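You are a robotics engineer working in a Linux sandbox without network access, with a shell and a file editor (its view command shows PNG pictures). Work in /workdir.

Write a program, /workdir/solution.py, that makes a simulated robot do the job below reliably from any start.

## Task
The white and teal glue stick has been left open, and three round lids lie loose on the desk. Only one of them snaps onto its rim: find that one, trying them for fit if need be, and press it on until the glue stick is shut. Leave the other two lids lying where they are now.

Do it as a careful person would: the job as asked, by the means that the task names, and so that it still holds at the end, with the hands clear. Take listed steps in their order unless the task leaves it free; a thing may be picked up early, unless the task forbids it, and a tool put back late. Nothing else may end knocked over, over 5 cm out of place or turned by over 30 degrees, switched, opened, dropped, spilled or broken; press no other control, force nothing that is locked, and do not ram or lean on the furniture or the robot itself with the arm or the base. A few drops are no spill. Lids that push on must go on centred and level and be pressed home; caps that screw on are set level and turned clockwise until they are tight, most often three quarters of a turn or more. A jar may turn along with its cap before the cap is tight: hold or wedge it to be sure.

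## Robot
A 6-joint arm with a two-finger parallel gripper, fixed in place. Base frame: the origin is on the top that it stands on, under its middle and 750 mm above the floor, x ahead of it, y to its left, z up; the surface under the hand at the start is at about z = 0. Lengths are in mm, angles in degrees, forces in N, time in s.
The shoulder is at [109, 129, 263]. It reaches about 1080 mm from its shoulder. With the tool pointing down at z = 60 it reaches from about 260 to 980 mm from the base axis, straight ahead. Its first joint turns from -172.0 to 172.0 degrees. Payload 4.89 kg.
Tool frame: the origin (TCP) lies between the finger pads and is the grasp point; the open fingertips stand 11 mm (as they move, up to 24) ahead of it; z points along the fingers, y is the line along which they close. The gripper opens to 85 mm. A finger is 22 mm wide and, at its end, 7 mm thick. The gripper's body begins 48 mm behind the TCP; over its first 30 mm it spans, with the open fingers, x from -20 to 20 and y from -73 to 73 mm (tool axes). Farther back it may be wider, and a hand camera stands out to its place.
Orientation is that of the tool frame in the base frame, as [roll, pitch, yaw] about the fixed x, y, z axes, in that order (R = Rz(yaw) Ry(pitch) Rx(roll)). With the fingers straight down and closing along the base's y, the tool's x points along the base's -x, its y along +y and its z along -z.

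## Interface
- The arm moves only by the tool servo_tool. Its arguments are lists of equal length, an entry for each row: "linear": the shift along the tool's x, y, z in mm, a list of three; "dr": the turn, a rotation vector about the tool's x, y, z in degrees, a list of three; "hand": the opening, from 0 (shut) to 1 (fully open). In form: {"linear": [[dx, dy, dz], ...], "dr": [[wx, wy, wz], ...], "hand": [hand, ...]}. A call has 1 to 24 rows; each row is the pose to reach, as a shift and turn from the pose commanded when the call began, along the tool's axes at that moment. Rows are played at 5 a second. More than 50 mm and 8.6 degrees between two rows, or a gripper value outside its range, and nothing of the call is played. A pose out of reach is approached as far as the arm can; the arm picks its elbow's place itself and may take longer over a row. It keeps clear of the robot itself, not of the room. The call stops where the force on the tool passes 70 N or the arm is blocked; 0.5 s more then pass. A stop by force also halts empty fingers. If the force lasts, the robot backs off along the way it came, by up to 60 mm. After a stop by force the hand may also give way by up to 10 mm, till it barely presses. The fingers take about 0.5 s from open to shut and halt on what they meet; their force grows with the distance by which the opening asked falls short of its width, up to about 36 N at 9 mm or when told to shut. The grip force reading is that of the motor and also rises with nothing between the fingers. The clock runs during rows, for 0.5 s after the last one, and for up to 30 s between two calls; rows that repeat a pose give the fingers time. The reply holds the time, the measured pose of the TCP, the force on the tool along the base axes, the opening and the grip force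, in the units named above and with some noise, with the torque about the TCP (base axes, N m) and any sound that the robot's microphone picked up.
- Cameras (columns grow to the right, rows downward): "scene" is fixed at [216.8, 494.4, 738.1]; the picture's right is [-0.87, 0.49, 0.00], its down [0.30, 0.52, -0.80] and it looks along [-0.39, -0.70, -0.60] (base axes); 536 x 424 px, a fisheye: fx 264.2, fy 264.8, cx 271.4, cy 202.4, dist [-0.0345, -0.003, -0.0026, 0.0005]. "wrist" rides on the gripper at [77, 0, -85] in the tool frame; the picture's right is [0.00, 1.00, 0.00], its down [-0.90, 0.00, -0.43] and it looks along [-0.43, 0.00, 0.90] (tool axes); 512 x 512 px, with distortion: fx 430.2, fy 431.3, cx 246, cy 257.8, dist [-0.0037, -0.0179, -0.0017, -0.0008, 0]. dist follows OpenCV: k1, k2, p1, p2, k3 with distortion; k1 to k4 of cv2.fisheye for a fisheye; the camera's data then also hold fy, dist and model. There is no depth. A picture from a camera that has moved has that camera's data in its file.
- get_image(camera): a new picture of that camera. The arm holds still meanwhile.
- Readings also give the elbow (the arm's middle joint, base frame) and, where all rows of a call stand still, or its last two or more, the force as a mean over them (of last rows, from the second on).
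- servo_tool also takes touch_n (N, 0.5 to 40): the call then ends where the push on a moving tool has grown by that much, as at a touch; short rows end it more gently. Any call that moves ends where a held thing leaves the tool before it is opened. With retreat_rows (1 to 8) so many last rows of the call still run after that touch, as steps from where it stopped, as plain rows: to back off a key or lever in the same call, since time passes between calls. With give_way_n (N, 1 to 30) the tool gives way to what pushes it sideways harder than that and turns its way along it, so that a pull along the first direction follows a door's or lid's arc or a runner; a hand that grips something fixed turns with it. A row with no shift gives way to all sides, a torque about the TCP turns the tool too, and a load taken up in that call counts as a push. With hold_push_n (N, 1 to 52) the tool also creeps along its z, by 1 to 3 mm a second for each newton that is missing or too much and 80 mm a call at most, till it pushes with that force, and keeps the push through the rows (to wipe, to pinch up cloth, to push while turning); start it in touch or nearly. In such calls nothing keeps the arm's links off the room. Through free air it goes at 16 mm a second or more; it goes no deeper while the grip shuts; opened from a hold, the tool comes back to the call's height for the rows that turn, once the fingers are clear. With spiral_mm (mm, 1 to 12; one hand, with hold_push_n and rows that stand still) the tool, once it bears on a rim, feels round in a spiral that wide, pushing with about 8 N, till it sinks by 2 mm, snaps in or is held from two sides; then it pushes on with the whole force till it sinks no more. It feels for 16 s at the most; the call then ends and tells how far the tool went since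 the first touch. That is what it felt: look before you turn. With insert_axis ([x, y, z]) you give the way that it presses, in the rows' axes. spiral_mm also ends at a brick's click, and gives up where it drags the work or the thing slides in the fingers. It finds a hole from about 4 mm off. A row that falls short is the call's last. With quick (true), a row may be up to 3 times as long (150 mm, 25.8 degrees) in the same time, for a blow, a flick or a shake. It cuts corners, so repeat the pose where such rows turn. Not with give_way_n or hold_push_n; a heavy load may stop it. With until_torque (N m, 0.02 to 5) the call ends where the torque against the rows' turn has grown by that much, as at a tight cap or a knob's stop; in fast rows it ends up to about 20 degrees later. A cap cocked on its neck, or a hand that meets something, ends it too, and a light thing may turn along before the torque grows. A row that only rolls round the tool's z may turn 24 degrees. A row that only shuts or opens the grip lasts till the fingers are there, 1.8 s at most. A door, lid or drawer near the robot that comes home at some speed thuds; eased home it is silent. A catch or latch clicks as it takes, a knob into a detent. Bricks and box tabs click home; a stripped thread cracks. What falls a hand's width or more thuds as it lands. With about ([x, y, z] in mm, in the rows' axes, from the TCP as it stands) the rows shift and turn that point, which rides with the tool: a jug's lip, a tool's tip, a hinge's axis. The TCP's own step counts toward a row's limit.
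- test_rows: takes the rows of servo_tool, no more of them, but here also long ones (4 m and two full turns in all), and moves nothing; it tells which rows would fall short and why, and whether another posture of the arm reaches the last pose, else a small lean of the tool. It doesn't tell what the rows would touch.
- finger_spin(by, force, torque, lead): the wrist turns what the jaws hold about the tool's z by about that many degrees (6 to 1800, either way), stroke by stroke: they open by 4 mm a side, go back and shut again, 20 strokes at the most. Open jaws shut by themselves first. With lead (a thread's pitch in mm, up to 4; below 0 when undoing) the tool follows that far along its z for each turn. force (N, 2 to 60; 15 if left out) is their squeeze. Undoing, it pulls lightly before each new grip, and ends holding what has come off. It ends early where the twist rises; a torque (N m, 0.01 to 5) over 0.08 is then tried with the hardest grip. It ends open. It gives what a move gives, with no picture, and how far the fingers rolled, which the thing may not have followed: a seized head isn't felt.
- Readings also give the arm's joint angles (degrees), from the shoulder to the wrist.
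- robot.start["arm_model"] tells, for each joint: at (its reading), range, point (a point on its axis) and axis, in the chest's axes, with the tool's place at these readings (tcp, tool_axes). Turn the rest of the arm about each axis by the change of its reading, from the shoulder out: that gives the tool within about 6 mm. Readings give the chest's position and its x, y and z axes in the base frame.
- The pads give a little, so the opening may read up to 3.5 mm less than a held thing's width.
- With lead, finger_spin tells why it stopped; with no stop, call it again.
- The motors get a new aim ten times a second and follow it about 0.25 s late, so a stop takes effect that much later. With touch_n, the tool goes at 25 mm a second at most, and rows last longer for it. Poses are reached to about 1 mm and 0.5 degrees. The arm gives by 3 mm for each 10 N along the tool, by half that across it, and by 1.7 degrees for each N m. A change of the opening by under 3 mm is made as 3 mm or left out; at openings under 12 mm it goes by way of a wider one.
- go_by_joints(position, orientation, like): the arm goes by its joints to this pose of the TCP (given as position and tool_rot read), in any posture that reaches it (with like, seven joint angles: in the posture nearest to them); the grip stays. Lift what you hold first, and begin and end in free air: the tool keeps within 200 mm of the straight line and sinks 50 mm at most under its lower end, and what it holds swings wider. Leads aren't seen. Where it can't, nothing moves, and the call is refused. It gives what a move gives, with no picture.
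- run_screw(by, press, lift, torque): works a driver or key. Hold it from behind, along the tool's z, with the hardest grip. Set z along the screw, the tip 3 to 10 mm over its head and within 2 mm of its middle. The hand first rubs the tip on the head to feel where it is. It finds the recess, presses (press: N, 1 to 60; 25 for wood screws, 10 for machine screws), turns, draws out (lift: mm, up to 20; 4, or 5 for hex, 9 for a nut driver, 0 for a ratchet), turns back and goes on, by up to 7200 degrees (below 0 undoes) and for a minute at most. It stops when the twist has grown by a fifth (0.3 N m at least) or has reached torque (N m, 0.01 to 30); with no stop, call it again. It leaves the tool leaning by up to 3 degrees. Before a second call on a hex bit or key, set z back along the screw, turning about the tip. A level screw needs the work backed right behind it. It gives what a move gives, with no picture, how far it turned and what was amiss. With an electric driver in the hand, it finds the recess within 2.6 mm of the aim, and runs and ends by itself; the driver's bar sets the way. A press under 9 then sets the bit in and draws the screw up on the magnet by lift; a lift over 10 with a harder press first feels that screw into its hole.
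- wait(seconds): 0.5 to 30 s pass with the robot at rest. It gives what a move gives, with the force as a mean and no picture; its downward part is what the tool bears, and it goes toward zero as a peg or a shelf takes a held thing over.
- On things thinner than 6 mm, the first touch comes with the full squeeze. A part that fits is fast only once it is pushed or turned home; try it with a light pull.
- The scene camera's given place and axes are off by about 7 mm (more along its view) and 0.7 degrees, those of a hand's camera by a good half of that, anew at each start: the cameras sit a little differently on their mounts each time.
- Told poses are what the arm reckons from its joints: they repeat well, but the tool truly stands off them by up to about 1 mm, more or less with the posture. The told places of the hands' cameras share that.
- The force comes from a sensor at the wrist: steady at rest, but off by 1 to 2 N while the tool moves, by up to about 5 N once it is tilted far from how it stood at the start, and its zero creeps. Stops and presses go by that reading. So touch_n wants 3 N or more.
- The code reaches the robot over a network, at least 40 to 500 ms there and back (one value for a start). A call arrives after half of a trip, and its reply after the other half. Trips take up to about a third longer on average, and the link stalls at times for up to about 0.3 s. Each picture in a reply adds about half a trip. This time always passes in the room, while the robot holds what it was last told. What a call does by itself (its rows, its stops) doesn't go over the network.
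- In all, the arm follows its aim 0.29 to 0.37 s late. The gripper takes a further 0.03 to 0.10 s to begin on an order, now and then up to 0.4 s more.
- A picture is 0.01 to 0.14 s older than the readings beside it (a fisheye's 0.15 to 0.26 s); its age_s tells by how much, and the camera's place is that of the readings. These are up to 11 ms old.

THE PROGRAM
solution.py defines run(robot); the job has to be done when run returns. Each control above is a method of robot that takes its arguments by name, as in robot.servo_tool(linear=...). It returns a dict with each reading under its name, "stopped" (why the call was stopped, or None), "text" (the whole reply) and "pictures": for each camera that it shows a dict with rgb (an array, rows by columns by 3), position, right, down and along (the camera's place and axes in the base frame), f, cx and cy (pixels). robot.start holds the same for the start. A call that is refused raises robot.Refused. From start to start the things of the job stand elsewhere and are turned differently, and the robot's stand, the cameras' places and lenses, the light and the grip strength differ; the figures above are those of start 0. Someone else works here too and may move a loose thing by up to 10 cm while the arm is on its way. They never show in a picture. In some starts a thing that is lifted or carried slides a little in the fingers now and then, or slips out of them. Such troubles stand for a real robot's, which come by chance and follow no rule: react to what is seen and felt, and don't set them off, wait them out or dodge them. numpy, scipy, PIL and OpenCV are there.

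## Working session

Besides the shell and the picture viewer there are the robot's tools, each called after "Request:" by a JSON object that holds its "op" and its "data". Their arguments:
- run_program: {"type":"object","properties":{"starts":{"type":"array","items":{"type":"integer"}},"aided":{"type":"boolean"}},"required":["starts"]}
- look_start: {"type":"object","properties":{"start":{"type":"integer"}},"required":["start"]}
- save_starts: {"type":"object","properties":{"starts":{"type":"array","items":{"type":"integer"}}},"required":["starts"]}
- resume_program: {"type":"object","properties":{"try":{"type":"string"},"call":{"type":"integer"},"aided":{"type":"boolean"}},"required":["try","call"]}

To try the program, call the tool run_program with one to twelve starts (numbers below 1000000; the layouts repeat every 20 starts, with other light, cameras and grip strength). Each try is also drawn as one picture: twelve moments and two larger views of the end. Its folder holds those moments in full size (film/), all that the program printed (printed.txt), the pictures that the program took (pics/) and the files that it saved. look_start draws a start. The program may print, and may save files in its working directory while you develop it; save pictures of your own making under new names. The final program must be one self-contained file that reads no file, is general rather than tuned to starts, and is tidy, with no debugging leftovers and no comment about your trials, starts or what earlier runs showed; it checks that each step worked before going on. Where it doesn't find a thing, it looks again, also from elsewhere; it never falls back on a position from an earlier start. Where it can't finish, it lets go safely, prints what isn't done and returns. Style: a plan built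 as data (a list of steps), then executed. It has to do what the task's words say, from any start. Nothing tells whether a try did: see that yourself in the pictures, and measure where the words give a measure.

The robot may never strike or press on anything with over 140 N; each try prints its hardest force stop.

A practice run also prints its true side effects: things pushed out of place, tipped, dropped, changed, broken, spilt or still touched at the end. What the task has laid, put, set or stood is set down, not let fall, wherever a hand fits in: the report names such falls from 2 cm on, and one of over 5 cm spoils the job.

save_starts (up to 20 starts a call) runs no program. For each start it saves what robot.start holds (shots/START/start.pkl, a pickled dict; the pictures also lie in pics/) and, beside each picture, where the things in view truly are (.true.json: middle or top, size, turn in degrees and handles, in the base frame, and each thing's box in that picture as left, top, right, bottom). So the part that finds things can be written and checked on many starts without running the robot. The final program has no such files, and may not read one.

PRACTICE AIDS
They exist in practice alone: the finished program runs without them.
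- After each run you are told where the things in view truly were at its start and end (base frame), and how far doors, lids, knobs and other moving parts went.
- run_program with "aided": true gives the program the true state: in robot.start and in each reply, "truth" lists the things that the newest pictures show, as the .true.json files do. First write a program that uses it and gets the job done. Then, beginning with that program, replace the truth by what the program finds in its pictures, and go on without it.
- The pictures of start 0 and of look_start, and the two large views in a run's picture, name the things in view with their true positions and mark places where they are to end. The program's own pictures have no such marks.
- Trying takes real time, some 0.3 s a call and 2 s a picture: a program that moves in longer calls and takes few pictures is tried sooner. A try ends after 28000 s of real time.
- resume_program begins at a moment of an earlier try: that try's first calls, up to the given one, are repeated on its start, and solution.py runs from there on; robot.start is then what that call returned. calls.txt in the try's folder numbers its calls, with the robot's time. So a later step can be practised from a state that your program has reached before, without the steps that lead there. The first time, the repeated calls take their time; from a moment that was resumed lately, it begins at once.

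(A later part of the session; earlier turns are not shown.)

Request:
{"op": "run_program", "data": {"starts": [330000,332321,334642,336963,339284,341605,343926,346247,348568,350889]}}

```text
start 330000: the program ran to its end; ended at 70 s after 36 calls; force stops 0; side effects: none; picture: runs/034_start330000/film.png
truly, at the start (base frame, mm): glue stick cap middle [570.0, 10.0, 18.0], turned 0.0 degrees
truly, at the end (base frame, mm): glue stick middle [484.0, 51.0, 41.0], turned 126.0 degrees; glue stick cap middle [484.0, 51.0, 80.0], turned 6.0 degrees; lid middle [670.0, 98.0, 8.0], turned 0.0 degrees; scrapbook page middle [520.0, 346.0, 2.0], turned -5.0 degrees
The glue stick is shut.

start 332321: the program ran to its end; ended at 82 s after 45 calls; force stops 0; side effects: none; picture: runs/034_start332321/film.png
truly, at the start (base frame, mm): glue stick middle [552.0, -469.0, 41.0], turned 135.0 degrees; glue stick cap middle [226.0, -240.0, 18.0], turned 135.0 degrees; lid middle [270.0, -313.0, 8.0], turned 135.0 degrees
truly, at the end (base frame, mm): glue stick middle [552.0, -468.0, 41.0], turned 135.0 degrees; glue stick cap middle [552.0, -468.0, 80.0], turned 145.0 degrees; lid middle [532.0, -546.0, 8.0], turned 135.0 degrees; black paper offcut middle [368.0, -673.0, 0.0], its own corners [[401.0, -649.0, 0.0], [348.0, -643.0, 0.0], [333.0, -692.0, 0.0], [390.0, -709.0, 0.0]], 100% lying open; starry paper card middle [380.0, -717.0, 1.0], its own corners [[420.0, -727.0, 1.0], [370.0, -670.0, 1.0], [340.0, -708.0, 2.0], [392.0, -762.0, 2.0]], 100% lying open; paper camera middle [332.0, -675.0, 2.0], its own corners [[360.0, -678.0, 2.0], [349.0, -652.0, 2.0], [303.0, -672.0, 2.0], [314.0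, -698.0, 3.0]], 100% lying open; seat ticket middle [367.0, -709.0, 2.0], its own corners [[391.0, -716.0, 2.0], [354.0, -687.0, 2.0], [345.0, -700.0, 2.0], [379.0, -733.0, 2.0]], 100% lying open; white tape roll middle [371.0, -716.0, 7.0], turned 135.0 degrees; film strip paper middle [316.0, -660.0, 0.0], its own corners [[341.0, -646.0, 0.0], [310.0, -631.0, 0.0], [291.0, -673.0, 0.0], [321.0, -688.0, 0.0]], 100% lying open; paper ticket middle [370.0, -717.0, 2.0], its own corners [[390.0, -709.0, 2.0], [355.0, -702.0, 2.0], [351.0, -724.0, 3.0], [386.0, -732.0, 2.0]], 100% lying open; lid middle [270.0, -313.0, 8.0], turned 135.0 degrees; sheet of clear wrapping film middle [346.0, -723.0, 1.0], its own corners [[435.0, -743.0, 0.0], [351.0, -631.0, 0.0], [254.0, -701.0, 2.0], [344.0, -815.0, 3.0]], 100% lying open; backing card middle [342.0, -722.0, 2.0], its own corners [[425.0, -739.0, 1.0], [345.0, -639.0, 1.0], [259.0, -703.0, 3.0], [339.0, -807.0, 4.0]], 100% lying open; round paper tag middle [320.0, -712.0, 3.0], its own corners [[347.0, -711.0, 2.0], [318.0, -682.0, 3.0], [292.0, -712.0, 4.0], [321.0, -741.0, 3.0]], 100% lying open; spare zip pull middle [280.0, -759.0, 5.0], turned 109.0 degrees; brown tape roll middle [211.0, -688.0, 3.0], turned 135.0 degrees
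The glue stick is shut.

start 334642: the program ran to its end; ended at 58 s after 35 calls; force stops 0; side effects: none; picture: runs/034_start334642/film.png
truly, at the start (base frame, mm): glue stick middle [458.0, 5.0, 41.0], turned 156.0 degrees; glue stick cap middle [570.0, 10.0, 18.0], turned 0.0 degrees; lid middle [320.0, -92.0, 8.0], turned 0.0 degrees; lid middle [670.0, -72.0, 8.0], turned 0.0 degrees
truly, at the end (base frame, mm): glue stick middle [458.0, 5.0, 41.0], turned 156.0 degrees; glue stick cap middle [458.0, 5.0, 80.0], turned 0.0 degrees; lid middle [320.0, -92.0, 8.0], turned 0.0 degrees; lid middle [670.0, -72.0, 8.0], turned 0.0 degrees; film strip paper middle [210.0, 243.0, 0.0], its own corners [[202.0, 216.0, 0.0], [234.0, 227.0, 0.0], [219.0, 270.0, 0.0], [186.0, 260.0, 0.0]], 100% lying open; scrapbook page middle [520.0, 346.0, 2.0], turned -5.0 degrees; paper camera middle [188.0, 243.0, 2.0], its own corners [[166.0, 225.0, 2.0], [192.0, 214.0, 2.0], [210.0, 261.0, 2.0], [185.0, 272.0, 3.0]], 100% lying open; black paper offcut middle [164.0, 216.0, 0.0], its own corners [[157.0, 175.0, 0.0], [199.0, 208.0, 0.0], [175.0, 254.0, 0.0], [123.0, 226.0, 0.0]], 100% lying open; brown tape roll middle [264.0, 337.0, 3.0], turned 0.0 degrees; round paper tag middle [171.0, 277.0, 3.0], its own corners [[152.0, 257.0, 2.0], [192.0, 257.0, 3.0], [190.0, 297.0, 4.0], [149.0, 297.0, 3.0]], 100% lying open; white tape roll middle [132.0, 244.0, 7.0], turned 0.0 degrees; paper ticket middle [131.0, 245.0, 2.0], its own corners [[123.0, 226.0, 2.0], [153.0, 245.0, 2.0], [140.0, 264.0, 3.0], [110.0, 244.0, 2.0]], 100% lying open; starry paper card middle [124.0, 238.0, 1.0], its own corners [[89.0, 217.0, 1.0], [164.0, 212.0, 1.0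], [159.0, 260.0, 2.0], [84.0, 262.0, 2.0]], 100% lying open; backing card middle [148.0, 269.0, 2.0], its own corners [[77.0, 222.0, 1.0], [204.0, 208.0, 1.0], [220.0, 314.0, 3.0], [89.0, 331.0, 4.0]], 100% lying open
The glue stick is shut.

start 336963: the program ran to its end; ended at 61 s after 40 calls; force stops 0; side effects: none; picture: runs/034_start336963/film.png
truly, at the start (base frame, mm): glue stick middle [334.0, -62.0, 41.0], turned -20.0 degrees; lid middle [519.0, 30.0, 8.0], turned 0.0 degrees; glue stick cap middle [570.0, 10.0, 18.0], turned 0.0 degrees; lid middle [169.0, 10.0, 8.0], turned 0.0 degrees
truly, at the end (base frame, mm): glue stick middle [334.0, -62.0, 41.0], turned -20.0 degrees; glue stick cap middle [334.0, -62.0, 80.0], turned -14.0 degrees; lid middle [169.0, 10.0, 8.0], turned 0.0 degrees; lid middle [519.0, 30.0, 8.0], turned 0.0 degrees; black paper offcut middle [164.0, 216.0, 0.0], its own corners [[157.0, 175.0, 0.0], [199.0, 208.0, 0.0], [175.0, 254.0, 0.0], [123.0, 226.0, 0.0]], 100% lying open; film strip paper middle [210.0, 243.0, 0.0], its own corners [[202.0, 216.0, 0.0], [234.0, 227.0, 0.0], [219.0, 270.0, 0.0], [186.0, 260.0, 0.0]], 100% lying open; paper camera middle [188.0, 243.0, 2.0], its own corners [[166.0, 225.0, 2.0], [192.0, 214.0, 2.0], [210.0, 261.0, 2.0], [185.0, 272.0, 3.0]], 100% lying open; white tape roll middle [132.0, 244.0, 7.0], turned 0.0 degrees; starry paper card middle [124.0, 238.0, 1.0], its own corners [[89.0, 217.0, 1.0], [164.0, 212.0, 1.0], [159.0, 260.0, 2.0], [84.0, 262.0, 2.0]], 100% lying open; round paper tag middle [171.0, 277.0, 3.0], its own corners [[152.0, 257.0, 2.0], [192.0, 257.0, 3.0], [190.0, 297.0, 4.0], [149.0, 297.0, 3.0]], 100% lying open; backing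 card middle [148.0, 269.0, 2.0], its own corners [[77.0, 222.0, 1.0], [204.0, 208.0, 1.0], [220.0, 314.0, 3.0], [89.0, 331.0, 4.0]], 100% lying open; brown tape roll middle [264.0, 337.0, 3.0], turned 0.0 degrees
The glue stick is shut.

start 339284: the program ran to its end; ended at 60 s after 40 calls; force stops 0; side effects: none; picture: runs/034_start339284/film.png
truly, at the start (base frame, mm): glue stick middle [544.0, 51.0, 41.0], turned -166.0 degrees; glue stick cap middle [570.0, 10.0, 18.0], turned 0.0 degrees; lid middle [371.0, 10.0, 8.0], turned 0.0 degrees; lid middle [721.0, 30.0, 8.0], turned 0.0 degrees
truly, at the end (base frame, mm): glue stick middle [545.0, 51.0, 41.0], turned -166.0 degrees; glue stick cap middle [545.0, 51.0, 80.0], turned 45.0 degrees; lid middle [721.0, 30.0, 8.0], turned 0.0 degrees; lid middle [371.0, 10.0, 8.0], turned 0.0 degrees; scrapbook page middle [520.0, 346.0, 2.0], turned -5.0 degrees; film strip paper middle [210.0, 243.0, 0.0], its own corners [[202.0, 216.0, 0.0], [234.0, 227.0, 0.0], [219.0, 270.0, 0.0], [186.0, 260.0, 0.0]], 100% lying open; paper camera middle [188.0, 243.0, 2.0], its own corners [[166.0, 225.0, 2.0], [192.0, 214.0, 2.0], [210.0, 261.0, 2.0], [185.0, 272.0, 3.0]], 100% lying open; paper clock face middle [184.0, 245.0, 1.0], its own corners [[170.0, 231.0, 1.0], [199.0, 231.0, 1.0], [198.0, 260.0, 2.0], [169.0, 260.0, 2.0]], 100% lying open; paper pennant middle [183.0, 246.0, 2.0], its own corners [[183.0, 233.0, 2.0], [185.0, 233.0, 2.0], [195.0, 263.0, 3.0], [169.0, 254.0, 2.0]], 100% lying open; black paper offcut middle [164.0, 216.0, 0.0], its own corners [[157.0, 175.0, 0.0], [199.0, 208.0, 0.0], [175.0, 254.0, 0.0], [123.0, 226.0, 0.0]], 100% lying open
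The glue stick is shut.

start 341605: the program ran to its end; ended at 59 s after 36 calls; force stops 0; side effects: none; picture: runs/034_start341605/film.png
truly, at the start (base frame, mm): glue stick middle [376.0, 110.0, 41.0], turned -97.0 degrees; glue stick cap middle [520.0, 10.0, 18.0], turned 0.0 degrees; lid middle [620.0, 60.0, 8.0], turned 0.0 degrees; lid middle [270.0, 40.0, 8.0], turned 0.0 degrees
truly, at the end (base frame, mm): glue stick middle [376.0, 109.0, 41.0], turned -97.0 degrees; glue stick cap middle [376.0, 109.0, 80.0], turned 18.0 degrees; lid middle [270.0, 40.0, 8.0], turned 0.0 degrees; self-adhesive button middle [425.0, 271.0, 4.0], turned 20.0 degrees; short piece of twine middle [413.0, 291.0, 3.0]; heart sticker middle [450.0, 303.0, 2.0], turned 0.0 degrees; lid middle [620.0, 60.0, 8.0], turned 0.0 degrees; film strip paper middle [160.0, 243.0, 0.0], its own corners [[152.0, 216.0, 0.0], [184.0, 227.0, 0.0], [169.0, 270.0, 0.0], [136.0, 260.0, 0.0]], 100% lying open; long piece of twine middle [530.0, 328.0, 5.0]; scrapbook page middle [470.0, 346.0, 2.0], turned -5.0 degrees; paper camera middle [138.0, 243.0, 2.0], its own corners [[116.0, 225.0, 2.0], [142.0, 214.0, 2.0], [160.0, 261.0, 2.0], [135.0, 272.0, 3.0]], 100% lying open; brown tape roll middle [214.0, 337.0, 3.0], turned 0.0 degrees; ticket booth sticker middle [581.0, 333.0, 6.0], turned 0.0 degrees; round paper tag middle [121.0, 277.0, 3.0], its own corners [[102.0, 257.0, 2.0], [142.0, 257.0, 3.0], [140.0, 297.0, 4.0], [99.0, 297.0, 3.0]], 100% lying open; backing card middle [98.0, 269.0, 2.0], its own corners [[27.0, 222.0, 1.0], [154.0, 208.0, 1.0], [170.0, 314.0, 3.0], [39.0, 331.0, 4.0]], 100% lying open; white tape roll middle [82.0, 244.0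, 7.0], turned 0.0 degrees
The glue stick is shut.

start 343926: the program ran to its end; ended at 61 s after 36 calls; force stops 0; side effects: none; picture: runs/034_start343926/film.png
truly, at the start (base frame, mm): glue stick middle [586.0, 63.0, 41.0], turned 2.0 degrees
truly, at the end (base frame, mm): glue stick middle [586.0, 63.0, 41.0], turned 2.0 degrees; glue stick cap middle [586.0, 63.0, 80.0], turned -23.0 degrees; lid middle [514.0, 10.0, 8.0], turned 0.0 degrees; self-adhesive button middle [475.0, 271.0, 4.0], turned 20.0 degrees; heart sticker middle [500.0, 303.0, 2.0], turned 0.0 degrees; long piece of twine middle [580.0, 328.0, 5.0]; ticket booth sticker middle [631.0, 333.0, 6.0], turned 0.0 degrees; scrapbook page middle [520.0, 346.0, 2.0], turned -5.0 degrees; lid middle [864.0, 30.0, 8.0], turned 0.0 degrees; self-adhesive button middle [835.0, 320.0, 3.0], turned 0.0 degrees; self-adhesive button middle [885.0, 325.0, 3.0], turned 25.0 degrees; star sticker middle [450.0, 453.0, 3.0], turned 0.0 degrees; film strip paper middle [210.0, 243.0, 0.0], its own corners [[202.0, 216.0, 0.0], [234.0, 227.0, 0.0], [219.0, 270.0, 0.0], [186.0, 260.0, 0.0]], 100% lying open
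The glue stick is shut.

start 346247: the program ran to its end; ended at 62 s after 35 calls; force stops 0; side effects: none; picture: runs/034_start346247/film.png
truly, at the start (base frame, mm): glue stick middle [475.0, 99.0, 41.0], turned 33.0 degrees; thin tape roll middle [243.0, 417.0, 3.0], turned 0.0 degrees; wide white paper strip middle [259.0, 476.0, 4.0], its own corners [[227.0, 456.0, 6.0], [239.0, 445.0, 8.0], [281.0, 505.0, 1.0], [227.0, 456.0, 6.0]], 100% lying open; narrow white paper strip middle [250.0, 472.0, 5.0], its own corners [[222.0, 443.0, 9.0], [284.0, 492.0, 4.0], [279.0, 502.0, 1.0], [216.0, 451.0, 7.0]], 100% lying open; brown tape roll middle [264.0, 337.0, 3.0], turned 0.0 degrees; small black paper scrap middle [286.0, 502.0, 0.0], its own corners [[279.0, 489.0, 0.0], [299.0, 499.0, 0.0], [294.0, 515.0, 0.0], [273.0, 503.0, 0.0]], 100% lying open; scalloped paper offcut middle [241.0, 480.0, 3.0], its own corners [[197.0, 428.0, 9.0], [295.0, 507.0, 3.0], [286.0, 520.0, 0.0], [191.0, 466.0, 2.0]], 100% lying open; star sticker middle [450.0, 453.0, 3.0], turned 0.0 degrees; dotted paper offcut middle [183.0, 381.0, 3.0], its own corners [[167.0, 355.0, 3.0], [212.0, 371.0, 3.0], [199.0, 407.0, 3.0], [154.0, 390.0, 3.0]], 100% lying open; spotted paper offcut middle [214.0, 507.0, 1.0], its own corners [[200.0, 485.0, 1.0], [245.0, 510.0, 1.0], [245.0, 510.0, 1.0], [215.0, 537.0, 1.0]], 100% lying open; grey paper offcut middle [223.0, 521.0, 0.0], its own corners [[189.0, 468.0, 0.0], [265.0, 507.0, 0.0], [269.0, 547.0, 0.0], [173.0, 556.0, 0.0]], 100% lying open; short piece of twine middle [463.0, 291.0, 3.0]; self-adhesive button middle [475.0, 271.0, 4.0], turned 20.0 degrees; heart sticker middle [500.0, 303.0, 2.0],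 turned 0.0 degrees; dotted paper scrap middle [375.0, 600.0, 0.0], its own corners [[331.0, 568.0, 0.0], [428.0, 593.0, 0.0], [419.0, 632.0, 0.0], [322.0, 607.0, 0.0]], 100% lying open; checked paper scrap middle [470.0, 562.0, 0.0], its own corners [[425.0, 551.0, 0.0], [509.0, 538.0, 0.0], [515.0, 573.0, 0.0], [431.0, 586.0, 0.0]], 100% lying open
truly, at the end (base frame, mm): glue stick middle [475.0, 99.0, 41.0], turned 33.0 degrees; glue stick cap middle [475.0, 99.0, 80.0], turned 13.0 degrees; self-adhesive button middle [475.0, 271.0, 4.0], turned 20.0 degrees; lid middle [320.0, -94.0, 8.0], turned 0.0 degrees; long piece of twine middle [580.0, 328.0, 5.0]; lid middle [670.0, -74.0, 8.0], turned 0.0 degrees; scrapbook page middle [520.0, 346.0, 2.0], turned -5.0 degrees; ticket booth sticker middle [631.0, 333.0, 6.0], turned 0.0 degrees; brown tape roll middle [264.0, 337.0, 3.0], turned 0.0 degrees; round paper tag middle [171.0, 277.0, 3.0], its own corners [[152.0, 257.0, 2.0], [192.0, 257.0, 3.0], [190.0, 297.0, 4.0], [149.0, 297.0, 3.0]], 100% lying open; backing card middle [148.0, 269.0, 2.0], its own corners [[77.0, 222.0, 1.0], [204.0, 208.0, 1.0], [220.0, 314.0, 3.0], [89.0, 331.0, 4.0]], 100% lying open; white tape roll middle [132.0, 244.0, 7.0], turned 0.0 degrees; thin tape roll middle [243.0, 417.0, 3.0], turned 0.0 degrees; dotted paper offcut middle [183.0, 381.0, 3.0], its own corners [[167.0, 355.0, 3.0], [212.0, 371.0, 3.0], [199.0, 407.0, 3.0], [154.0, 390.0, 3.0]], 100% lying open
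The glue stick is shut.

start 348568: the program ran to its end; ended at 59 s after 36 calls; force stops 0; side effects: none; picture: runs/034_start348568/film.png
truly, at the start (base frame, mm): glue stick middle [567.0, -70.0, 41.0], turned 43.0 degrees; self-adhesive button middle [475.0, 271.0, 4.0], turned 20.0 degrees; glue stick cap middle [570.0, 10.0, 18.0], turned 0.0 degrees; short piece of twine middle [463.0, 291.0, 3.0]; heart sticker middle [500.0, 303.0, 2.0], turned 0.0 degrees; long piece of twine middle [580.0, 328.0, 5.0]; scrapbook page middle [520.0, 346.0, 2.0], turned -5.0 degrees; ticket booth sticker middle [631.0, 333.0, 6.0], turned 0.0 degrees; lid middle [670.0, -6.0, 8.0], turned 0.0 degrees; brown tape roll middle [264.0, 337.0, 3.0], turned 0.0 degrees
truly, at the end (base frame, mm): glue stick middle [567.0, -70.0, 41.0], turned 43.0 degrees; glue stick cap middle [567.0, -70.0, 80.0], turned 31.0 degrees; lid middle [670.0, -6.0, 8.0], turned 0.0 degrees; self-adhesive button middle [475.0, 271.0, 4.0], turned 20.0 degrees; short piece of twine middle [463.0, 291.0, 3.0]; heart sticker middle [500.0, 303.0, 2.0], turned 0.0 degrees; long piece of twine middle [580.0, 328.0, 5.0]; scrapbook page middle [520.0, 346.0, 2.0], turned -5.0 degrees; ticket booth sticker middle [631.0, 333.0, 6.0], turned 0.0 degrees
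The glue stick is shut.

start 350889: the program ran to its end; ended at 65 s after 35 calls; force stops 0; side effects: none; picture: runs/034_start350889/film.png
truly, at the start (base frame, mm): glue stick middle [355.0, -53.0, 41.0], turned 45.0 degrees; long piece of twine middle [530.0, 328.0, 5.0]; scrapbook page middle [470.0, 346.0, 2.0], turned -5.0 degrees; heart sticker middle [450.0, 303.0, 2.0], turned 0.0 degrees; ticket booth sticker middle [581.0, 333.0, 6.0], turned 0.0 degrees; self-adhesive button middle [425.0, 271.0, 4.0], turned 20.0 degrees; short piece of twine middle [413.0, 291.0, 3.0]; star sticker middle [400.0, 453.0, 3.0], turned 0.0 degrees; glue stick cap middle [520.0, 10.0, 18.0], turned 0.0 degrees; self-adhesive button middle [785.0, 320.0, 3.0], turned 0.0 degrees; checked paper scrap middle [420.0, 562.0, 0.0], its own corners [[375.0, 551.0, 0.0], [459.0, 538.0, 0.0], [465.0, 573.0, 0.0], [381.0, 586.0, 0.0]], 100% lying open; brown tape roll middle [214.0, 337.0, 3.0], turned 0.0 degrees; fairground print paper scrap middle [550.0, 578.0, 0.0], its own corners [[493.0, 548.0, 0.0], [612.0, 563.0, 0.0], [607.0, 608.0, 0.0], [488.0, 593.0, 0.0]], 100% lying open; word print paper scrap middle [605.0, 590.0, 1.0], its own corners [[567.0, 591.0, 1.0], [631.0, 562.0, 0.0], [643.0, 589.0, 0.0], [579.0, 618.0, 1.0]], 100% lying open; self-adhesive button middle [835.0, 325.0, 3.0], turned 25.0 degrees; lid middle [620.0, -32.0, 8.0], turned 0.0 degrees
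truly, at the end (base frame, mm): glue stick middle [355.0, -53.0, 41.0], turned 45.0 degrees; glue stick cap middle [355.0, -53.0, 80.0], turned -11.0 degrees; lid middle [270.0, -52.0, 8.0], turned 0.0 degrees; lid middle [620.0, -32.0, 8.0], turned 0.0 degrees; self-adhesive button middle [425.0, 271.0, 4.0], turned 20.0 degrees; film strip paper middle [160.0, 243.0, 0.0], its own corners [[152.0, 216.0, 0.0], [184.0, 227.0, 0.0], [169.0, 270.0, 0.0], [136.0, 260.0, 0.0]], 100% lying open; black paper offcut middle [114.0, 216.0, 0.0], its own corners [[107.0, 175.0, 0.0], [149.0, 208.0, 0.0], [125.0, 254.0, 0.0], [73.0, 226.0, 0.0]], 100% lying open; paper camera middle [138.0, 243.0, 2.0], its own corners [[116.0, 225.0, 2.0], [142.0, 214.0, 2.0], [160.0, 261.0, 2.0], [135.0, 272.0, 3.0]], 100% lying open; heart sticker middle [450.0, 303.0, 2.0], turned 0.0 degrees; paper label middle [92.0, 219.0, 2.0], its own corners [[78.0, 219.0, 2.0], [105.0, 214.0, 2.0], [107.0, 219.0, 2.0], [79.0, 224.0, 2.0]], 100% lying open; paper film frame middle [144.0, 282.0, 3.0], its own corners [[138.0, 267.0, 2.0], [156.0, 271.0, 2.0], [149.0, 296.0, 3.0], [131.0, 292.0, 3.0]], 100% lying open; seat ticket middle [89.0, 242.0, 2.0], its own corners [[67.0, 230.0, 2.0], [114.0, 235.0, 2.0], [111.0, 252.0, 2.0], [64.0, 251.0, 2.0]], 100% lying open; white tape roll middle [82.0, 244.0, 7.0], turned 0.0 degrees; paper ticket middle [81.0, 245.0, 2.0], its own corners [[73.0, 226.0, 2.0], [103.0, 245.0, 2.0], [90.0, 264.0, 3.0], [60.0, 244.0, 2.0]], 100% lying open; round paper tag middle [121.0, 277.0, 3.0], its own corners [[102.0, 257.0, 2.0], [142.0, 257.0, 3.0], [140.0, 297.0, 4.0], [99.0, 297.0, 3.0]], 100% lying open; starry paper card middle [74.0, 238.0, 1.0], its own corners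 [[39.0, 217.0, 1.0], [114.0, 212.0, 1.0], [109.0, 260.0, 2.0], [34.0, 262.0, 2.0]], 100% lying open
The glue stick is shut.
```

Request:
{"op": "run_program", "data": {"starts": [353210,355531,357852,360173,362494,364815,367136,369457,371778,374099]}}

```text
start 353210: the program ran to its end; ended at 62 s after 36 calls; force stops 0; side effects: none; picture: runs/035_start353210/film.png
truly, at the start (base frame, mm): glue stick middle [474.0, 51.0, 41.0], turned -45.0 degrees; self-adhesive button middle [475.0, 271.0, 4.0], turned 20.0 degrees; short piece of twine middle [463.0, 291.0, 3.0]; heart sticker middle [500.0, 303.0, 2.0], turned 0.0 degrees; long piece of twine middle [580.0, 328.0, 5.0]; scrapbook page middle [520.0, 346.0, 2.0], turned -5.0 degrees; glue stick cap middle [570.0, 10.0, 18.0], turned 0.0 degrees; ticket booth sticker middle [631.0, 333.0, 6.0], turned 0.0 degrees; lid middle [397.0, 10.0, 8.0], turned 0.0 degrees; star sticker middle [450.0, 453.0, 3.0], turned 0.0 degrees; brown tape roll middle [264.0, 337.0, 3.0], turned 0.0 degrees
truly, at the end (base frame, mm): glue stick middle [474.0, 51.0, 41.0], turned -45.0 degrees; glue stick cap middle [474.0, 51.0, 80.0], turned 6.0 degrees; lid middle [397.0, 10.0, 8.0], turned 0.0 degrees; lid middle [747.0, 30.0, 8.0], turned 0.0 degrees; scrapbook page middle [520.0, 346.0, 2.0], turned -5.0 degrees; black paper offcut middle [164.0, 216.0, 0.0], its own corners [[157.0, 175.0, 0.0], [199.0, 208.0, 0.0], [175.0, 254.0, 0.0], [123.0, 226.0, 0.0]], 100% lying open; brown tape roll middle [264.0, 337.0, 3.0], turned 0.0 degrees; round paper tag middle [171.0, 277.0, 3.0], its own corners [[152.0, 257.0, 2.0], [192.0, 257.0, 3.0], [190.0, 297.0, 4.0], [149.0, 297.0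, 3.0]], 100% lying open; white tape roll middle [132.0, 244.0, 7.0], turned 0.0 degrees; backing card middle [148.0, 269.0, 2.0], its own corners [[77.0, 222.0, 1.0], [204.0, 208.0, 1.0], [220.0, 314.0, 3.0], [89.0, 331.0, 4.0]], 100% lying open
The glue stick is shut.

start 355531: the program ran to its end; ended at 66 s after 35 calls; force stops 0; side effects: none; picture: runs/035_start355531/film.png
truly, at the start (base frame, mm): glue stick cap middle [570.0, 10.0, 18.0], turned 0.0 degrees; lid middle [670.0, 85.0, 8.0], turned 0.0 degrees
truly, at the end (base frame, mm): glue stick middle [393.0, -79.0, 41.0], turned 9.0 degrees; glue stick cap middle [393.0, -79.0, 80.0], turned -14.0 degrees; lid middle [320.0, 65.0, 8.0], turned 0.0 degrees; lid middle [670.0, 85.0, 8.0], turned 0.0 degrees
The glue stick is shut.

start 357852: the program ran to its end; ended at 58 s after 40 calls; force stops 0; side effects: none; picture: runs/035_start357852/film.png
truly, at the start (base frame, mm): glue stick middle [371.0, 111.0, 41.0], turned -168.0 degrees; lid middle [511.0, 30.0, 8.0], turned 0.0 degrees; glue stick cap middle [570.0, 10.0, 18.0], turned 0.0 degrees; self-adhesive button middle [475.0, 271.0, 4.0], turned 20.0 degrees; short piece of twine middle [463.0, 291.0, 3.0]; heart sticker middle [500.0, 303.0, 2.0], turned 0.0 degrees; long piece of twine middle [580.0, 328.0, 5.0]; scrapbook page middle [520.0, 346.0, 2.0], turned -5.0 degrees; lid middle [161.0, 10.0, 8.0], turned 0.0 degrees; ticket booth sticker middle [631.0, 333.0, 6.0], turned 0.0 degrees; black paper offcut middle [164.0, 216.0, 0.0], its own corners [[157.0, 175.0, 0.0], [199.0, 208.0, 0.0], [175.0, 254.0, 0.0], [123.0, 226.0, 0.0]], 100% lying open
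truly, at the end (base frame, mm): glue stick middle [371.0, 111.0, 41.0], turned -168.0 degrees; glue stick cap middle [371.0, 111.0, 80.0], turned 19.0 degrees; lid middle [511.0, 30.0, 8.0], turned 0.0 degrees; self-adhesive button middle [475.0, 271.0, 4.0], turned 20.0 degrees; short piece of twine middle [463.0, 291.0, 3.0]; lid middle [161.0, 10.0, 8.0], turned 0.0 degrees; heart sticker middle [500.0, 303.0, 2.0], turned 0.0 degrees; black paper offcut middle [164.0, 216.0, 0.0], its own corners [[157.0, 175.0, 0.0], [199.0, 208.0, 0.0], [175.0, 254.0, 0.0], [123.0, 226.0, 0.0]], 100% lying open; paper label middle [142.0, 219.0, 2.0], its own corners [[128.0, 219.0, 2.0], [155.0, 214.0, 2.0], [157.0, 219.0, 2.0], [129.0, 224.0, 2.0]], 100% lying open; paper word strip middle [136.0, 210.0, 1.0], its own corners [[122.0, 208.0, 1.0], [150.0, 207.0, 1.0], [151.0, 212.0, 1.0], [122.0, 213.0, 1.0]], 100% lying open; white tape roll middle [132.0, 244.0, 7.0], turned 0.0 degrees; backing card middle [148.0, 269.0, 2.0], its own corners [[77.0, 222.0, 1.0], [204.0, 208.0, 1.0], [220.0, 314.0, 3.0], [89.0, 331.0, 4.0]], 100% lying open; paper ticket middle [131.0, 245.0, 2.0], its own corners [[123.0, 226.0, 2.0], [153.0, 245.0, 2.0], [140.0, 264.0, 3.0], [110.0, 244.0, 2.0]], 100% lying open; sheet of clear wrapping film middle [144.0, 267.0, 1.0], its own corners [[67.0, 218.0, 0.0], [206.0, 198.0, 0.0], [225.0, 316.0, 2.0], [80.0, 334.0, 3.0]], 100% lying open; starry paper card middle [124.0, 238.0, 1.0], its own corners [[89.0, 217.0, 1.0], [164.0, 212.0, 1.0], [159.0, 260.0, 2.0], [84.0, 262.0, 2.0]], 100% lying open; scrapbook page middle [520.0, 346.0, 2.0], turned -5.0 degrees
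The glue stick is shut.

start 360173: the program ran to its end; ended at 67 s after 39 calls; force stops 0; side effects: none; picture: runs/035_start360173/film.png
truly, at the start (base frame, mm): glue stick middle [393.0, -19.0, 41.0], turned 174.0 degrees; long piece of twine middle [580.0, 328.0, 5.0]; self-adhesive button middle [475.0, 271.0, 4.0], turned 20.0 degrees; heart sticker middle [500.0, 303.0, 2.0], turned 0.0 degrees; scrapbook page middle [520.0, 346.0, 2.0], turned -5.0 degrees; ticket booth sticker middle [631.0, 333.0, 6.0], turned 0.0 degrees; short piece of twine middle [463.0, 291.0, 3.0]; lid middle [670.0, 79.0, 8.0], turned 0.0 degrees; glue stick cap middle [570.0, 10.0, 18.0], turned 0.0 degrees; self-adhesive button middle [835.0, 320.0, 3.0], turned 0.0 degrees; brown tape roll middle [264.0, 337.0, 3.0], turned 0.0 degrees; self-adhesive button middle [885.0, 325.0, 3.0], turned 25.0 degrees; checked paper scrap middle [470.0, 562.0, 0.0], its own corners [[425.0, 551.0, 0.0], [509.0, 538.0, 0.0], [515.0, 573.0, 0.0], [431.0, 586.0, 0.0]], 100% lying open; fairground print paper scrap middle [600.0, 578.0, 0.0], its own corners [[543.0, 548.0, 0.0], [662.0, 563.0, 0.0], [657.0, 608.0, 0.0], [538.0, 593.0, 0.0]], 100% lying open
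truly, at the end (base frame, mm): glue stick middle [394.0, -19.0, 41.0], turned 174.0 degrees; glue stick cap middle [394.0, -19.0, 80.0], turned -4.0 degrees; lid middle [320.0, 59.0, 8.0], turned 0.0 degrees; lid middle [670.0, 79.0, 8.0], turned 0.0 degrees; self-adhesive button middle [475.0, 271.0, 4.0], turned 20.0 degrees; short piece of twine middle [463.0, 291.0, 3.0]; heart sticker middle [500.0, 303.0, 2.0], turned 0.0 degrees; backing card middle [148.0, 269.0, 2.0], its own corners [[77.0, 222.0, 1.0], [204.0, 208.0, 1.0], [220.0, 314.0, 3.0], [89.0, 331.0, 4.0]], 100% lying open; brown tape roll middle [264.0, 337.0, 3.0], turned 0.0 degrees; scrapbook page middle [520.0, 346.0, 2.0], turned -5.0 degrees
The glue stick is shut.

start 362494: the program ran to its end; ended at 72 s after 44 calls; force stops 0; side effects: none; picture: runs/035_start362494/film.png
truly, at the start (base frame, mm): glue stick middle [367.0, -9.0, 41.0], turned 176.0 degrees; brown tape roll middle [264.0, 337.0, 3.0], turned 0.0 degrees; short piece of twine middle [463.0, 291.0, 3.0]; self-adhesive button middle [475.0, 271.0, 4.0], turned 20.0 degrees; heart sticker middle [500.0, 303.0, 2.0], turned 0.0 degrees; film strip paper middle [210.0, 243.0, 0.0], its own corners [[202.0, 216.0, 0.0], [234.0, 227.0, 0.0], [219.0, 270.0, 0.0], [186.0, 260.0, 0.0]], 100% lying open; thin tape roll middle [243.0, 417.0, 3.0], turned 0.0 degrees; lid middle [320.0, 112.0, 8.0], turned 0.0 degrees; paper camera middle [188.0, 243.0, 2.0], its own corners [[166.0, 225.0, 2.0], [192.0, 214.0, 2.0], [210.0, 261.0, 2.0], [185.0, 272.0, 3.0]], 100% lying open; round paper tag middle [171.0, 277.0, 3.0], its own corners [[152.0, 257.0, 2.0], [192.0, 257.0, 3.0], [190.0, 297.0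, 4.0], [149.0, 297.0, 3.0]], 100% lying open; star sticker middle [450.0, 453.0, 3.0], turned 0.0 degrees; dotted paper offcut middle [183.0, 381.0, 3.0], its own corners [[167.0, 355.0, 3.0], [212.0, 371.0, 3.0], [199.0, 407.0, 3.0], [154.0, 390.0, 3.0]], 100% lying open; wide white paper strip middle [259.0, 476.0, 4.0], its own corners [[227.0, 456.0, 6.0], [239.0, 445.0, 8.0], [281.0, 505.0, 1.0], [227.0, 456.0, 6.0]], 100% lying open; narrow white paper strip middle [250.0, 472.0, 5.0], its own corners [[222.0, 443.0, 9.0], [284.0, 492.0, 4.0], [279.0, 502.0, 1.0], [216.0, 451.0, 7.0]], 100% lying open; backing card middle [148.0, 269.0, 2.0], its own corners [[77.0, 222.0, 1.0], [204.0, 208.0, 1.0], [220.0, 314.0, 3.0], [89.0, 331.0, 4.0]], 100% lying open; black paper offcut middle [164.0, 216.0, 0.0], its own corners [[157.0, 175.0, 0.0], [199.0, 208.0, 0.0], [175.0, 254.0, 0.0], [123.0, 226.0, 0.0]], 100% lying open
truly, at the end (base frame, mm): glue stick middle [366.0, -9.0, 41.0], turned 176.0 degrees; glue stick cap middle [366.0, -9.0, 80.0], turned -2.0 degrees; lid middle [320.0, 112.0, 8.0], turned 0.0 degrees; film strip paper middle [210.0, 243.0, 0.0], its own corners [[202.0, 216.0, 0.0], [234.0, 227.0, 0.0], [219.0, 270.0, 0.0], [186.0, 260.0, 0.0]], 100% lying open; black paper offcut middle [164.0, 216.0, 0.0], its own corners [[157.0, 175.0, 0.0], [199.0, 208.0, 0.0], [175.0, 254.0, 0.0], [123.0, 226.0, 0.0]], 100% lying open; paper camera middle [188.0, 243.0, 2.0], its own corners [[166.0, 225.0, 2.0], [192.0, 214.0, 2.0], [210.0, 261.0, 2.0], [185.0, 272.0, 3.0]], 100% lying open; lid middle [670.0, 132.0, 8.0], turned 0.0 degrees; white tape roll middle [132.0, 244.0, 7.0], turned 0.0 degrees; paper ticket middle [131.0, 245.0, 2.0], its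 own corners [[123.0, 226.0, 2.0], [153.0, 245.0, 2.0], [140.0, 264.0, 3.0], [110.0, 244.0, 2.0]], 100% lying open; round paper tag middle [171.0, 277.0, 3.0], its own corners [[152.0, 257.0, 2.0], [192.0, 257.0, 3.0], [190.0, 297.0, 4.0], [149.0, 297.0, 3.0]], 100% lying open; starry paper card middle [124.0, 238.0, 1.0], its own corners [[89.0, 217.0, 1.0], [164.0, 212.0, 1.0], [159.0, 260.0, 2.0], [84.0, 262.0, 2.0]], 100% lying open; backing card middle [148.0, 269.0, 2.0], its own corners [[77.0, 222.0, 1.0], [204.0, 208.0, 1.0], [220.0, 314.0, 3.0], [89.0, 331.0, 4.0]], 100% lying open; sheet of clear wrapping film middle [144.0, 267.0, 1.0], its own corners [[67.0, 218.0, 0.0], [206.0, 198.0, 0.0], [225.0, 316.0, 2.0], [80.0, 334.0, 3.0]], 100% lying open; brown tape roll middle [264.0, 337.0, 3.0], turned 0.0 degrees; long piece of twine middle [580.0, 328.0, 5.0]; scrapbook page middle [520.0, 346.0, 2.0], turned -5.0 degrees
The glue stick is shut.

start 364815: the program ran to its end; ended at 74 s after 40 calls; force stops 0; side effects: none; picture: runs/035_start364815/film.png
truly, at the start (base frame, mm): glue stick middle [396.0, 60.0, 41.0], turned -112.0 degrees; self-adhesive button middle [475.0, 271.0, 4.0], turned 20.0 degrees; short piece of twine middle [463.0, 291.0, 3.0]; heart sticker middle [500.0, 303.0, 2.0], turned 0.0 degrees; long piece of twine middle [580.0, 328.0, 5.0]; scrapbook page middle [520.0, 346.0, 2.0], turned -5.0 degrees; ticket booth sticker middle [631.0, 333.0, 6.0], turned 0.0 degrees; star sticker middle [450.0, 453.0, 3.0], turned 0.0 degrees; brown tape roll middle [264.0, 337.0, 3.0], turned 0.0 degrees; lid middle [670.0, 99.0, 8.0], turned 0.0 degrees; glue stick cap middle [570.0, 10.0, 18.0],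 turned 0.0 degrees; thin tape roll middle [243.0, 417.0, 3.0], turned 0.0 degrees; checked paper scrap middle [470.0, 562.0, 0.0], its own corners [[425.0, 551.0, 0.0], [509.0, 538.0, 0.0], [515.0, 573.0, 0.0], [431.0, 586.0, 0.0]], 100% lying open; film strip paper middle [210.0, 243.0, 0.0], its own corners [[202.0, 216.0, 0.0], [234.0, 227.0, 0.0], [219.0, 270.0, 0.0], [186.0, 260.0, 0.0]], 100% lying open; wide white paper strip middle [259.0, 476.0, 4.0], its own corners [[227.0, 456.0, 6.0], [239.0, 445.0, 8.0], [281.0, 505.0, 1.0], [227.0, 456.0, 6.0]], 100% lying open; paper camera middle [188.0, 243.0, 2.0], its own corners [[166.0, 225.0, 2.0], [192.0, 214.0, 2.0], [210.0, 261.0, 2.0], [185.0, 272.0, 3.0]], 100% lying open
truly, at the end (base frame, mm): glue stick middle [396.0, 60.0, 41.0], turned -112.0 degrees; glue stick cap middle [396.0, 60.0, 80.0], turned 9.0 degrees; lid middle [320.0, 79.0, 8.0], turned 0.0 degrees; self-adhesive button middle [475.0, 271.0, 4.0], turned 20.0 degrees; short piece of twine middle [463.0, 291.0, 3.0]; film strip paper middle [210.0, 243.0, 0.0], its own corners [[202.0, 216.0, 0.0], [234.0, 227.0, 0.0], [219.0, 270.0, 0.0], [186.0, 260.0, 0.0]], 100% lying open; heart sticker middle [500.0, 303.0, 2.0], turned 0.0 degrees; lid middle [670.0, 99.0, 8.0], turned 0.0 degrees; paper camera middle [188.0, 243.0, 2.0], its own corners [[166.0, 225.0, 2.0], [192.0, 214.0, 2.0], [210.0, 261.0, 2.0], [185.0, 272.0, 3.0]], 100% lying open; black paper offcut middle [164.0, 216.0, 0.0], its own corners [[157.0, 175.0, 0.0], [199.0, 208.0, 0.0], [175.0, 254.0, 0.0], [123.0, 226.0, 0.0]], 100% lying open; brown tape roll middle [264.0, 337.0, 3.0], turned 0.0 degrees; round paper tag middle [171.0, 277.0, 3.0], its own corners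 [[152.0, 257.0, 2.0], [192.0, 257.0, 3.0], [190.0, 297.0, 4.0], [149.0, 297.0, 3.0]], 100% lying open; seat ticket middle [139.0, 242.0, 2.0], its own corners [[117.0, 230.0, 2.0], [164.0, 235.0, 2.0], [161.0, 252.0, 2.0], [114.0, 251.0, 2.0]], 100% lying open; white tape roll middle [132.0, 244.0, 7.0], turned 0.0 degrees; paper ticket middle [131.0, 245.0, 2.0], its own corners [[123.0, 226.0, 2.0], [153.0, 245.0, 2.0], [140.0, 264.0, 3.0], [110.0, 244.0, 2.0]], 100% lying open; backing card middle [148.0, 269.0, 2.0], its own corners [[77.0, 222.0, 1.0], [204.0, 208.0, 1.0], [220.0, 314.0, 3.0], [89.0, 331.0, 4.0]], 100% lying open
The glue stick is shut.

start 367136: the program ran to its end; ended at 78 s after 48 calls; force stops 0; side effects: none; picture: runs/035_start367136/film.png
truly, at the start (base frame, mm): glue stick middle [746.0, 19.0, 41.0], turned -45.0 degrees; lid middle [505.0, 10.0, 8.0], turned 0.0 degrees; glue stick cap middle [570.0, 10.0, 18.0], turned 0.0 degrees
truly, at the end (base frame, mm): glue stick middle [745.0, 19.0, 41.0], turned -45.0 degrees; glue stick cap middle [745.0, 19.0, 80.0], turned 1.0 degrees; lid middle [855.0, 30.0, 8.0], turned 0.0 degrees; lid middle [505.0, 10.0, 8.0], turned 0.0 degrees; self-adhesive button middle [835.0, 320.0, 3.0], turned 0.0 degrees; ticket booth sticker middle [631.0, 333.0, 6.0], turned 0.0 degrees; self-adhesive button middle [885.0, 325.0, 3.0], turned 25.0 degrees; long piece of twine middle [580.0, 328.0, 5.0]; scrapbook page middle [520.0, 346.0, 2.0], turned -5.0 degrees; self-adhesive button middle [475.0, 271.0, 4.0], turned 20.0 degrees; heart sticker middle [500.0, 303.0, 2.0], turned 0.0 degrees; card middle [880.0, 410.0, 0.0], turned 4.0 degrees
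The glue stick is shut.

start 369457: the program ran to its end; ended at 64 s after 40 calls; force stops 0; side effects: none; picture: runs/035_start369457/film.png
truly, at the start (base frame, mm): glue stick middle [346.0, 83.0, 41.0], turned 48.0 degrees; glue stick cap middle [570.0, 10.0, 18.0], turned 0.0 degrees; lid middle [670.0, -15.0, 8.0], turned 0.0 degrees; lid middle [320.0, -35.0, 8.0], turned 0.0 degrees
truly, at the end (base frame, mm): glue stick middle [346.0, 83.0, 41.0], turned 48.0 degrees; glue stick cap middle [346.0, 83.0, 80.0], turned 15.0 degrees; lid middle [320.0, -35.0, 8.0], turned 0.0 degrees; film strip paper middle [210.0, 243.0, 0.0], its own corners [[202.0, 216.0, 0.0], [234.0, 227.0, 0.0], [219.0, 270.0, 0.0], [186.0, 260.0, 0.0]], 100% lying open; paper camera middle [188.0, 243.0, 2.0], its own corners [[166.0, 225.0, 2.0], [192.0, 214.0, 2.0], [210.0, 261.0, 2.0], [185.0, 272.0, 3.0]], 100% lying open; black paper offcut middle [164.0, 216.0, 0.0], its own corners [[157.0, 175.0, 0.0], [199.0, 208.0, 0.0], [175.0, 254.0, 0.0], [123.0, 226.0, 0.0]], 100% lying open; short piece of twine middle [463.0, 291.0, 3.0]; paper film frame middle [194.0, 282.0, 3.0], its own corners [[188.0, 267.0, 2.0], [206.0, 271.0, 2.0], [199.0, 296.0, 3.0], [181.0, 292.0, 3.0]], 100% lying open; round paper tag middle [171.0, 277.0, 3.0], its own corners [[152.0, 257.0, 2.0], [192.0, 257.0, 3.0], [190.0, 297.0, 4.0], [149.0, 297.0, 3.0]], 100% lying open; white tape roll middle [132.0, 244.0, 7.0], turned 0.0 degrees; brown tape roll middle [264.0, 337.0, 3.0], turned 0.0 degrees; backing card middle [148.0, 269.0, 2.0], its own corners [[77.0, 222.0, 1.0], [204.0, 208.0, 1.0], [220.0, 314.0, 3.0], [89.0, 331.0, 4.0]], 100% lying open; sheet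 of clear wrapping film middle [144.0, 267.0, 1.0], its own corners [[67.0, 218.0, 0.0], [206.0, 198.0, 0.0], [225.0, 316.0, 2.0], [80.0, 334.0, 3.0]], 100% lying open; lid middle [670.0, -15.0, 8.0], turned 0.0 degrees; scrapbook page middle [520.0, 346.0, 2.0], turned -5.0 degrees; dotted paper offcut middle [183.0, 381.0, 3.0], its own corners [[167.0, 355.0, 3.0], [212.0, 371.0, 3.0], [199.0, 407.0, 3.0], [154.0, 390.0, 3.0]], 100% lying open
The glue stick is shut.

start 371778: the program ran to its end; ended at 69 s after 46 calls; force stops 0; side effects: none; picture: runs/035_start371778/film.png
truly, at the start (base frame, mm): glue stick middle [433.0, 4.0, 41.0], turned -34.0 degrees; lid middle [670.0, -54.0, 8.0], turned 0.0 degrees; glue stick cap middle [570.0, 10.0, 18.0], turned 0.0 degrees
truly, at the end (base frame, mm): glue stick middle [433.0, 4.0, 41.0], turned -34.0 degrees; glue stick cap middle [433.0, 4.0, 80.0], turned 0.0 degrees; lid middle [320.0, -74.0, 8.0], turned 0.0 degrees; lid middle [670.0, -54.0, 8.0], turned 0.0 degrees; scrapbook page middle [520.0, 346.0, 2.0], turned -5.0 degrees
The glue stick is shut.

start 374099: the program ran to its end; ended at 68 s after 39 calls; force stops 0; side effects: none; picture: runs/035_start374099/film.png
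truly, at the start (base frame, mm): glue stick middle [458.0, -429.0, 41.0], turned 82.0 degrees; lid middle [267.0, -309.0, 8.0], turned 135.0 degrees; lid middle [528.0, -542.0, 8.0], turned 135.0 degrees; glue stick cap middle [226.0, -240.0, 18.0], turned 135.0 degrees; film strip paper middle [316.0, -660.0, 0.0], its own corners [[341.0, -646.0, 0.0], [310.0, -631.0, 0.0], [291.0, -673.0, 0.0], [321.0, -688.0, 0.0]], 100% lying open; paper camera middle [332.0, -675.0, 2.0], its own corners [[360.0, -678.0, 2.0], [349.0, -652.0, 2.0], [303.0, -672.0, 2.0], [314.0, -698.0, 3.0]], 100% lying open; black paper offcut middle [368.0, -673.0, 0.0], its own corners [[401.0, -649.0, 0.0], [348.0, -643.0, 0.0], [333.0, -692.0, 0.0], [390.0, -709.0, 0.0]], 100% lying open; paper clock face middle [333.0, -680.0, 1.0], its own corners [[353.0, -679.0, 1.0], [332.0, -659.0, 1.0], [313.0, -680.0, 2.0], [334.0, -701.0, 2.0]], 100% lying open; paper pennant middle [333.0, -681.0, 2.0], its own corners [[342.0, -671.0, 2.0], [341.0, -671.0, 2.0], [312.0, -685.0, 3.0], [337.0, -696.0, 2.0]], 100% lying open; small paper flag middle [367.0, -684.0, 2.0], its own corners [[368.0, -679.0, 2.0], [367.0, -678.0, 2.0], [360.0, -681.0, 2.0], [375.0, -696.0, 2.0]], 100% lying open; paper label middle [381.0, -691.0, 2.0], its own corners [[391.0, -700.0, 2.0], [375.0, -678.0, 2.0], [371.0, -680.0, 2.0], [387.0, -704.0, 2.0]], 100% lying open; paper word strip middle [392.0, -689.0, 1.0], its own corners [[403.0, -697.0, 1.0], [384.0, -677.0, 1.0], [380.0, -680.0, 1.0], [400.0, -701.0, 1.0]], 100% lying open; paper film frame middle [300.0, -698.0, 3.0], its own corners [[314.0, -692.0, 2.0], [299.0, -682.0, 2.0], [286.0, -705.0, 3.0], [302.0, -714.0, 3.0]], 100% lying open; round paper tag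 middle [320.0, -712.0, 3.0], its own corners [[347.0, -711.0, 2.0], [318.0, -682.0, 3.0], [292.0, -712.0, 4.0], [321.0, -741.0, 3.0]], 100% lying open; seat ticket middle [367.0, -709.0, 2.0], its own corners [[391.0, -716.0, 2.0], [354.0, -687.0, 2.0], [345.0, -700.0, 2.0], [379.0, -733.0, 2.0]], 100% lying open; white tape roll middle [371.0, -716.0, 7.0], turned 135.0 degrees
truly, at the end (base frame, mm): glue stick middle [458.0, -429.0, 41.0], turned 82.0 degrees; glue stick cap middle [458.0, -429.0, 80.0], turned 143.0 degrees; lid middle [528.0, -542.0, 8.0], turned 135.0 degrees; lid middle [267.0, -309.0, 8.0], turned 135.0 degrees; black paper offcut middle [368.0, -673.0, 0.0], its own corners [[401.0, -649.0, 0.0], [348.0, -643.0, 0.0], [333.0, -692.0, 0.0], [390.0, -709.0, 0.0]], 100% lying open; paper word strip middle [392.0, -689.0, 1.0], its own corners [[403.0, -697.0, 1.0], [384.0, -677.0, 1.0], [380.0, -680.0, 1.0], [400.0, -701.0, 1.0]], 100% lying open; film strip paper middle [316.0, -660.0, 0.0], its own corners [[341.0, -646.0, 0.0], [310.0, -631.0, 0.0], [291.0, -673.0, 0.0], [321.0, -688.0, 0.0]], 100% lying open; paper label middle [381.0, -691.0, 2.0], its own corners [[391.0, -700.0, 2.0], [375.0, -678.0, 2.0], [371.0, -680.0, 2.0], [387.0, -704.0, 2.0]], 100% lying open; paper camera middle [332.0, -675.0, 2.0], its own corners [[360.0, -678.0, 2.0], [349.0, -652.0, 2.0], [303.0, -672.0, 2.0], [314.0, -698.0, 3.0]], 100% lying open; paper pennant middle [333.0, -681.0, 2.0], its own corners [[342.0, -671.0, 2.0], [341.0, -671.0, 2.0], [312.0, -685.0, 3.0], [337.0, -696.0, 2.0]], 100% lying open; seat ticket middle [367.0, -709.0, 2.0], its own corners [[391.0, -716.0, 2.0], [354.0, -687.0, 2.0], [345.0, -700.0, 2.0], [379.0, -733.0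, 2.0]], 100% lying open; white tape roll middle [371.0, -716.0, 7.0], turned 135.0 degrees; starry paper card middle [380.0, -717.0, 1.0], its own corners [[420.0, -727.0, 1.0], [370.0, -670.0, 1.0], [340.0, -708.0, 2.0], [392.0, -762.0, 2.0]], 100% lying open; paper ticket middle [370.0, -717.0, 2.0], its own corners [[390.0, -709.0, 2.0], [355.0, -702.0, 2.0], [351.0, -724.0, 3.0], [386.0, -732.0, 2.0]], 100% lying open; paper film frame middle [300.0, -698.0, 3.0], its own corners [[314.0, -692.0, 2.0], [299.0, -682.0, 2.0], [286.0, -705.0, 3.0], [302.0, -714.0, 3.0]], 100% lying open; round paper tag middle [320.0, -712.0, 3.0], its own corners [[347.0, -711.0, 2.0], [318.0, -682.0, 3.0], [292.0, -712.0, 4.0], [321.0, -741.0, 3.0]], 100% lying open
The glue stick is shut.
```

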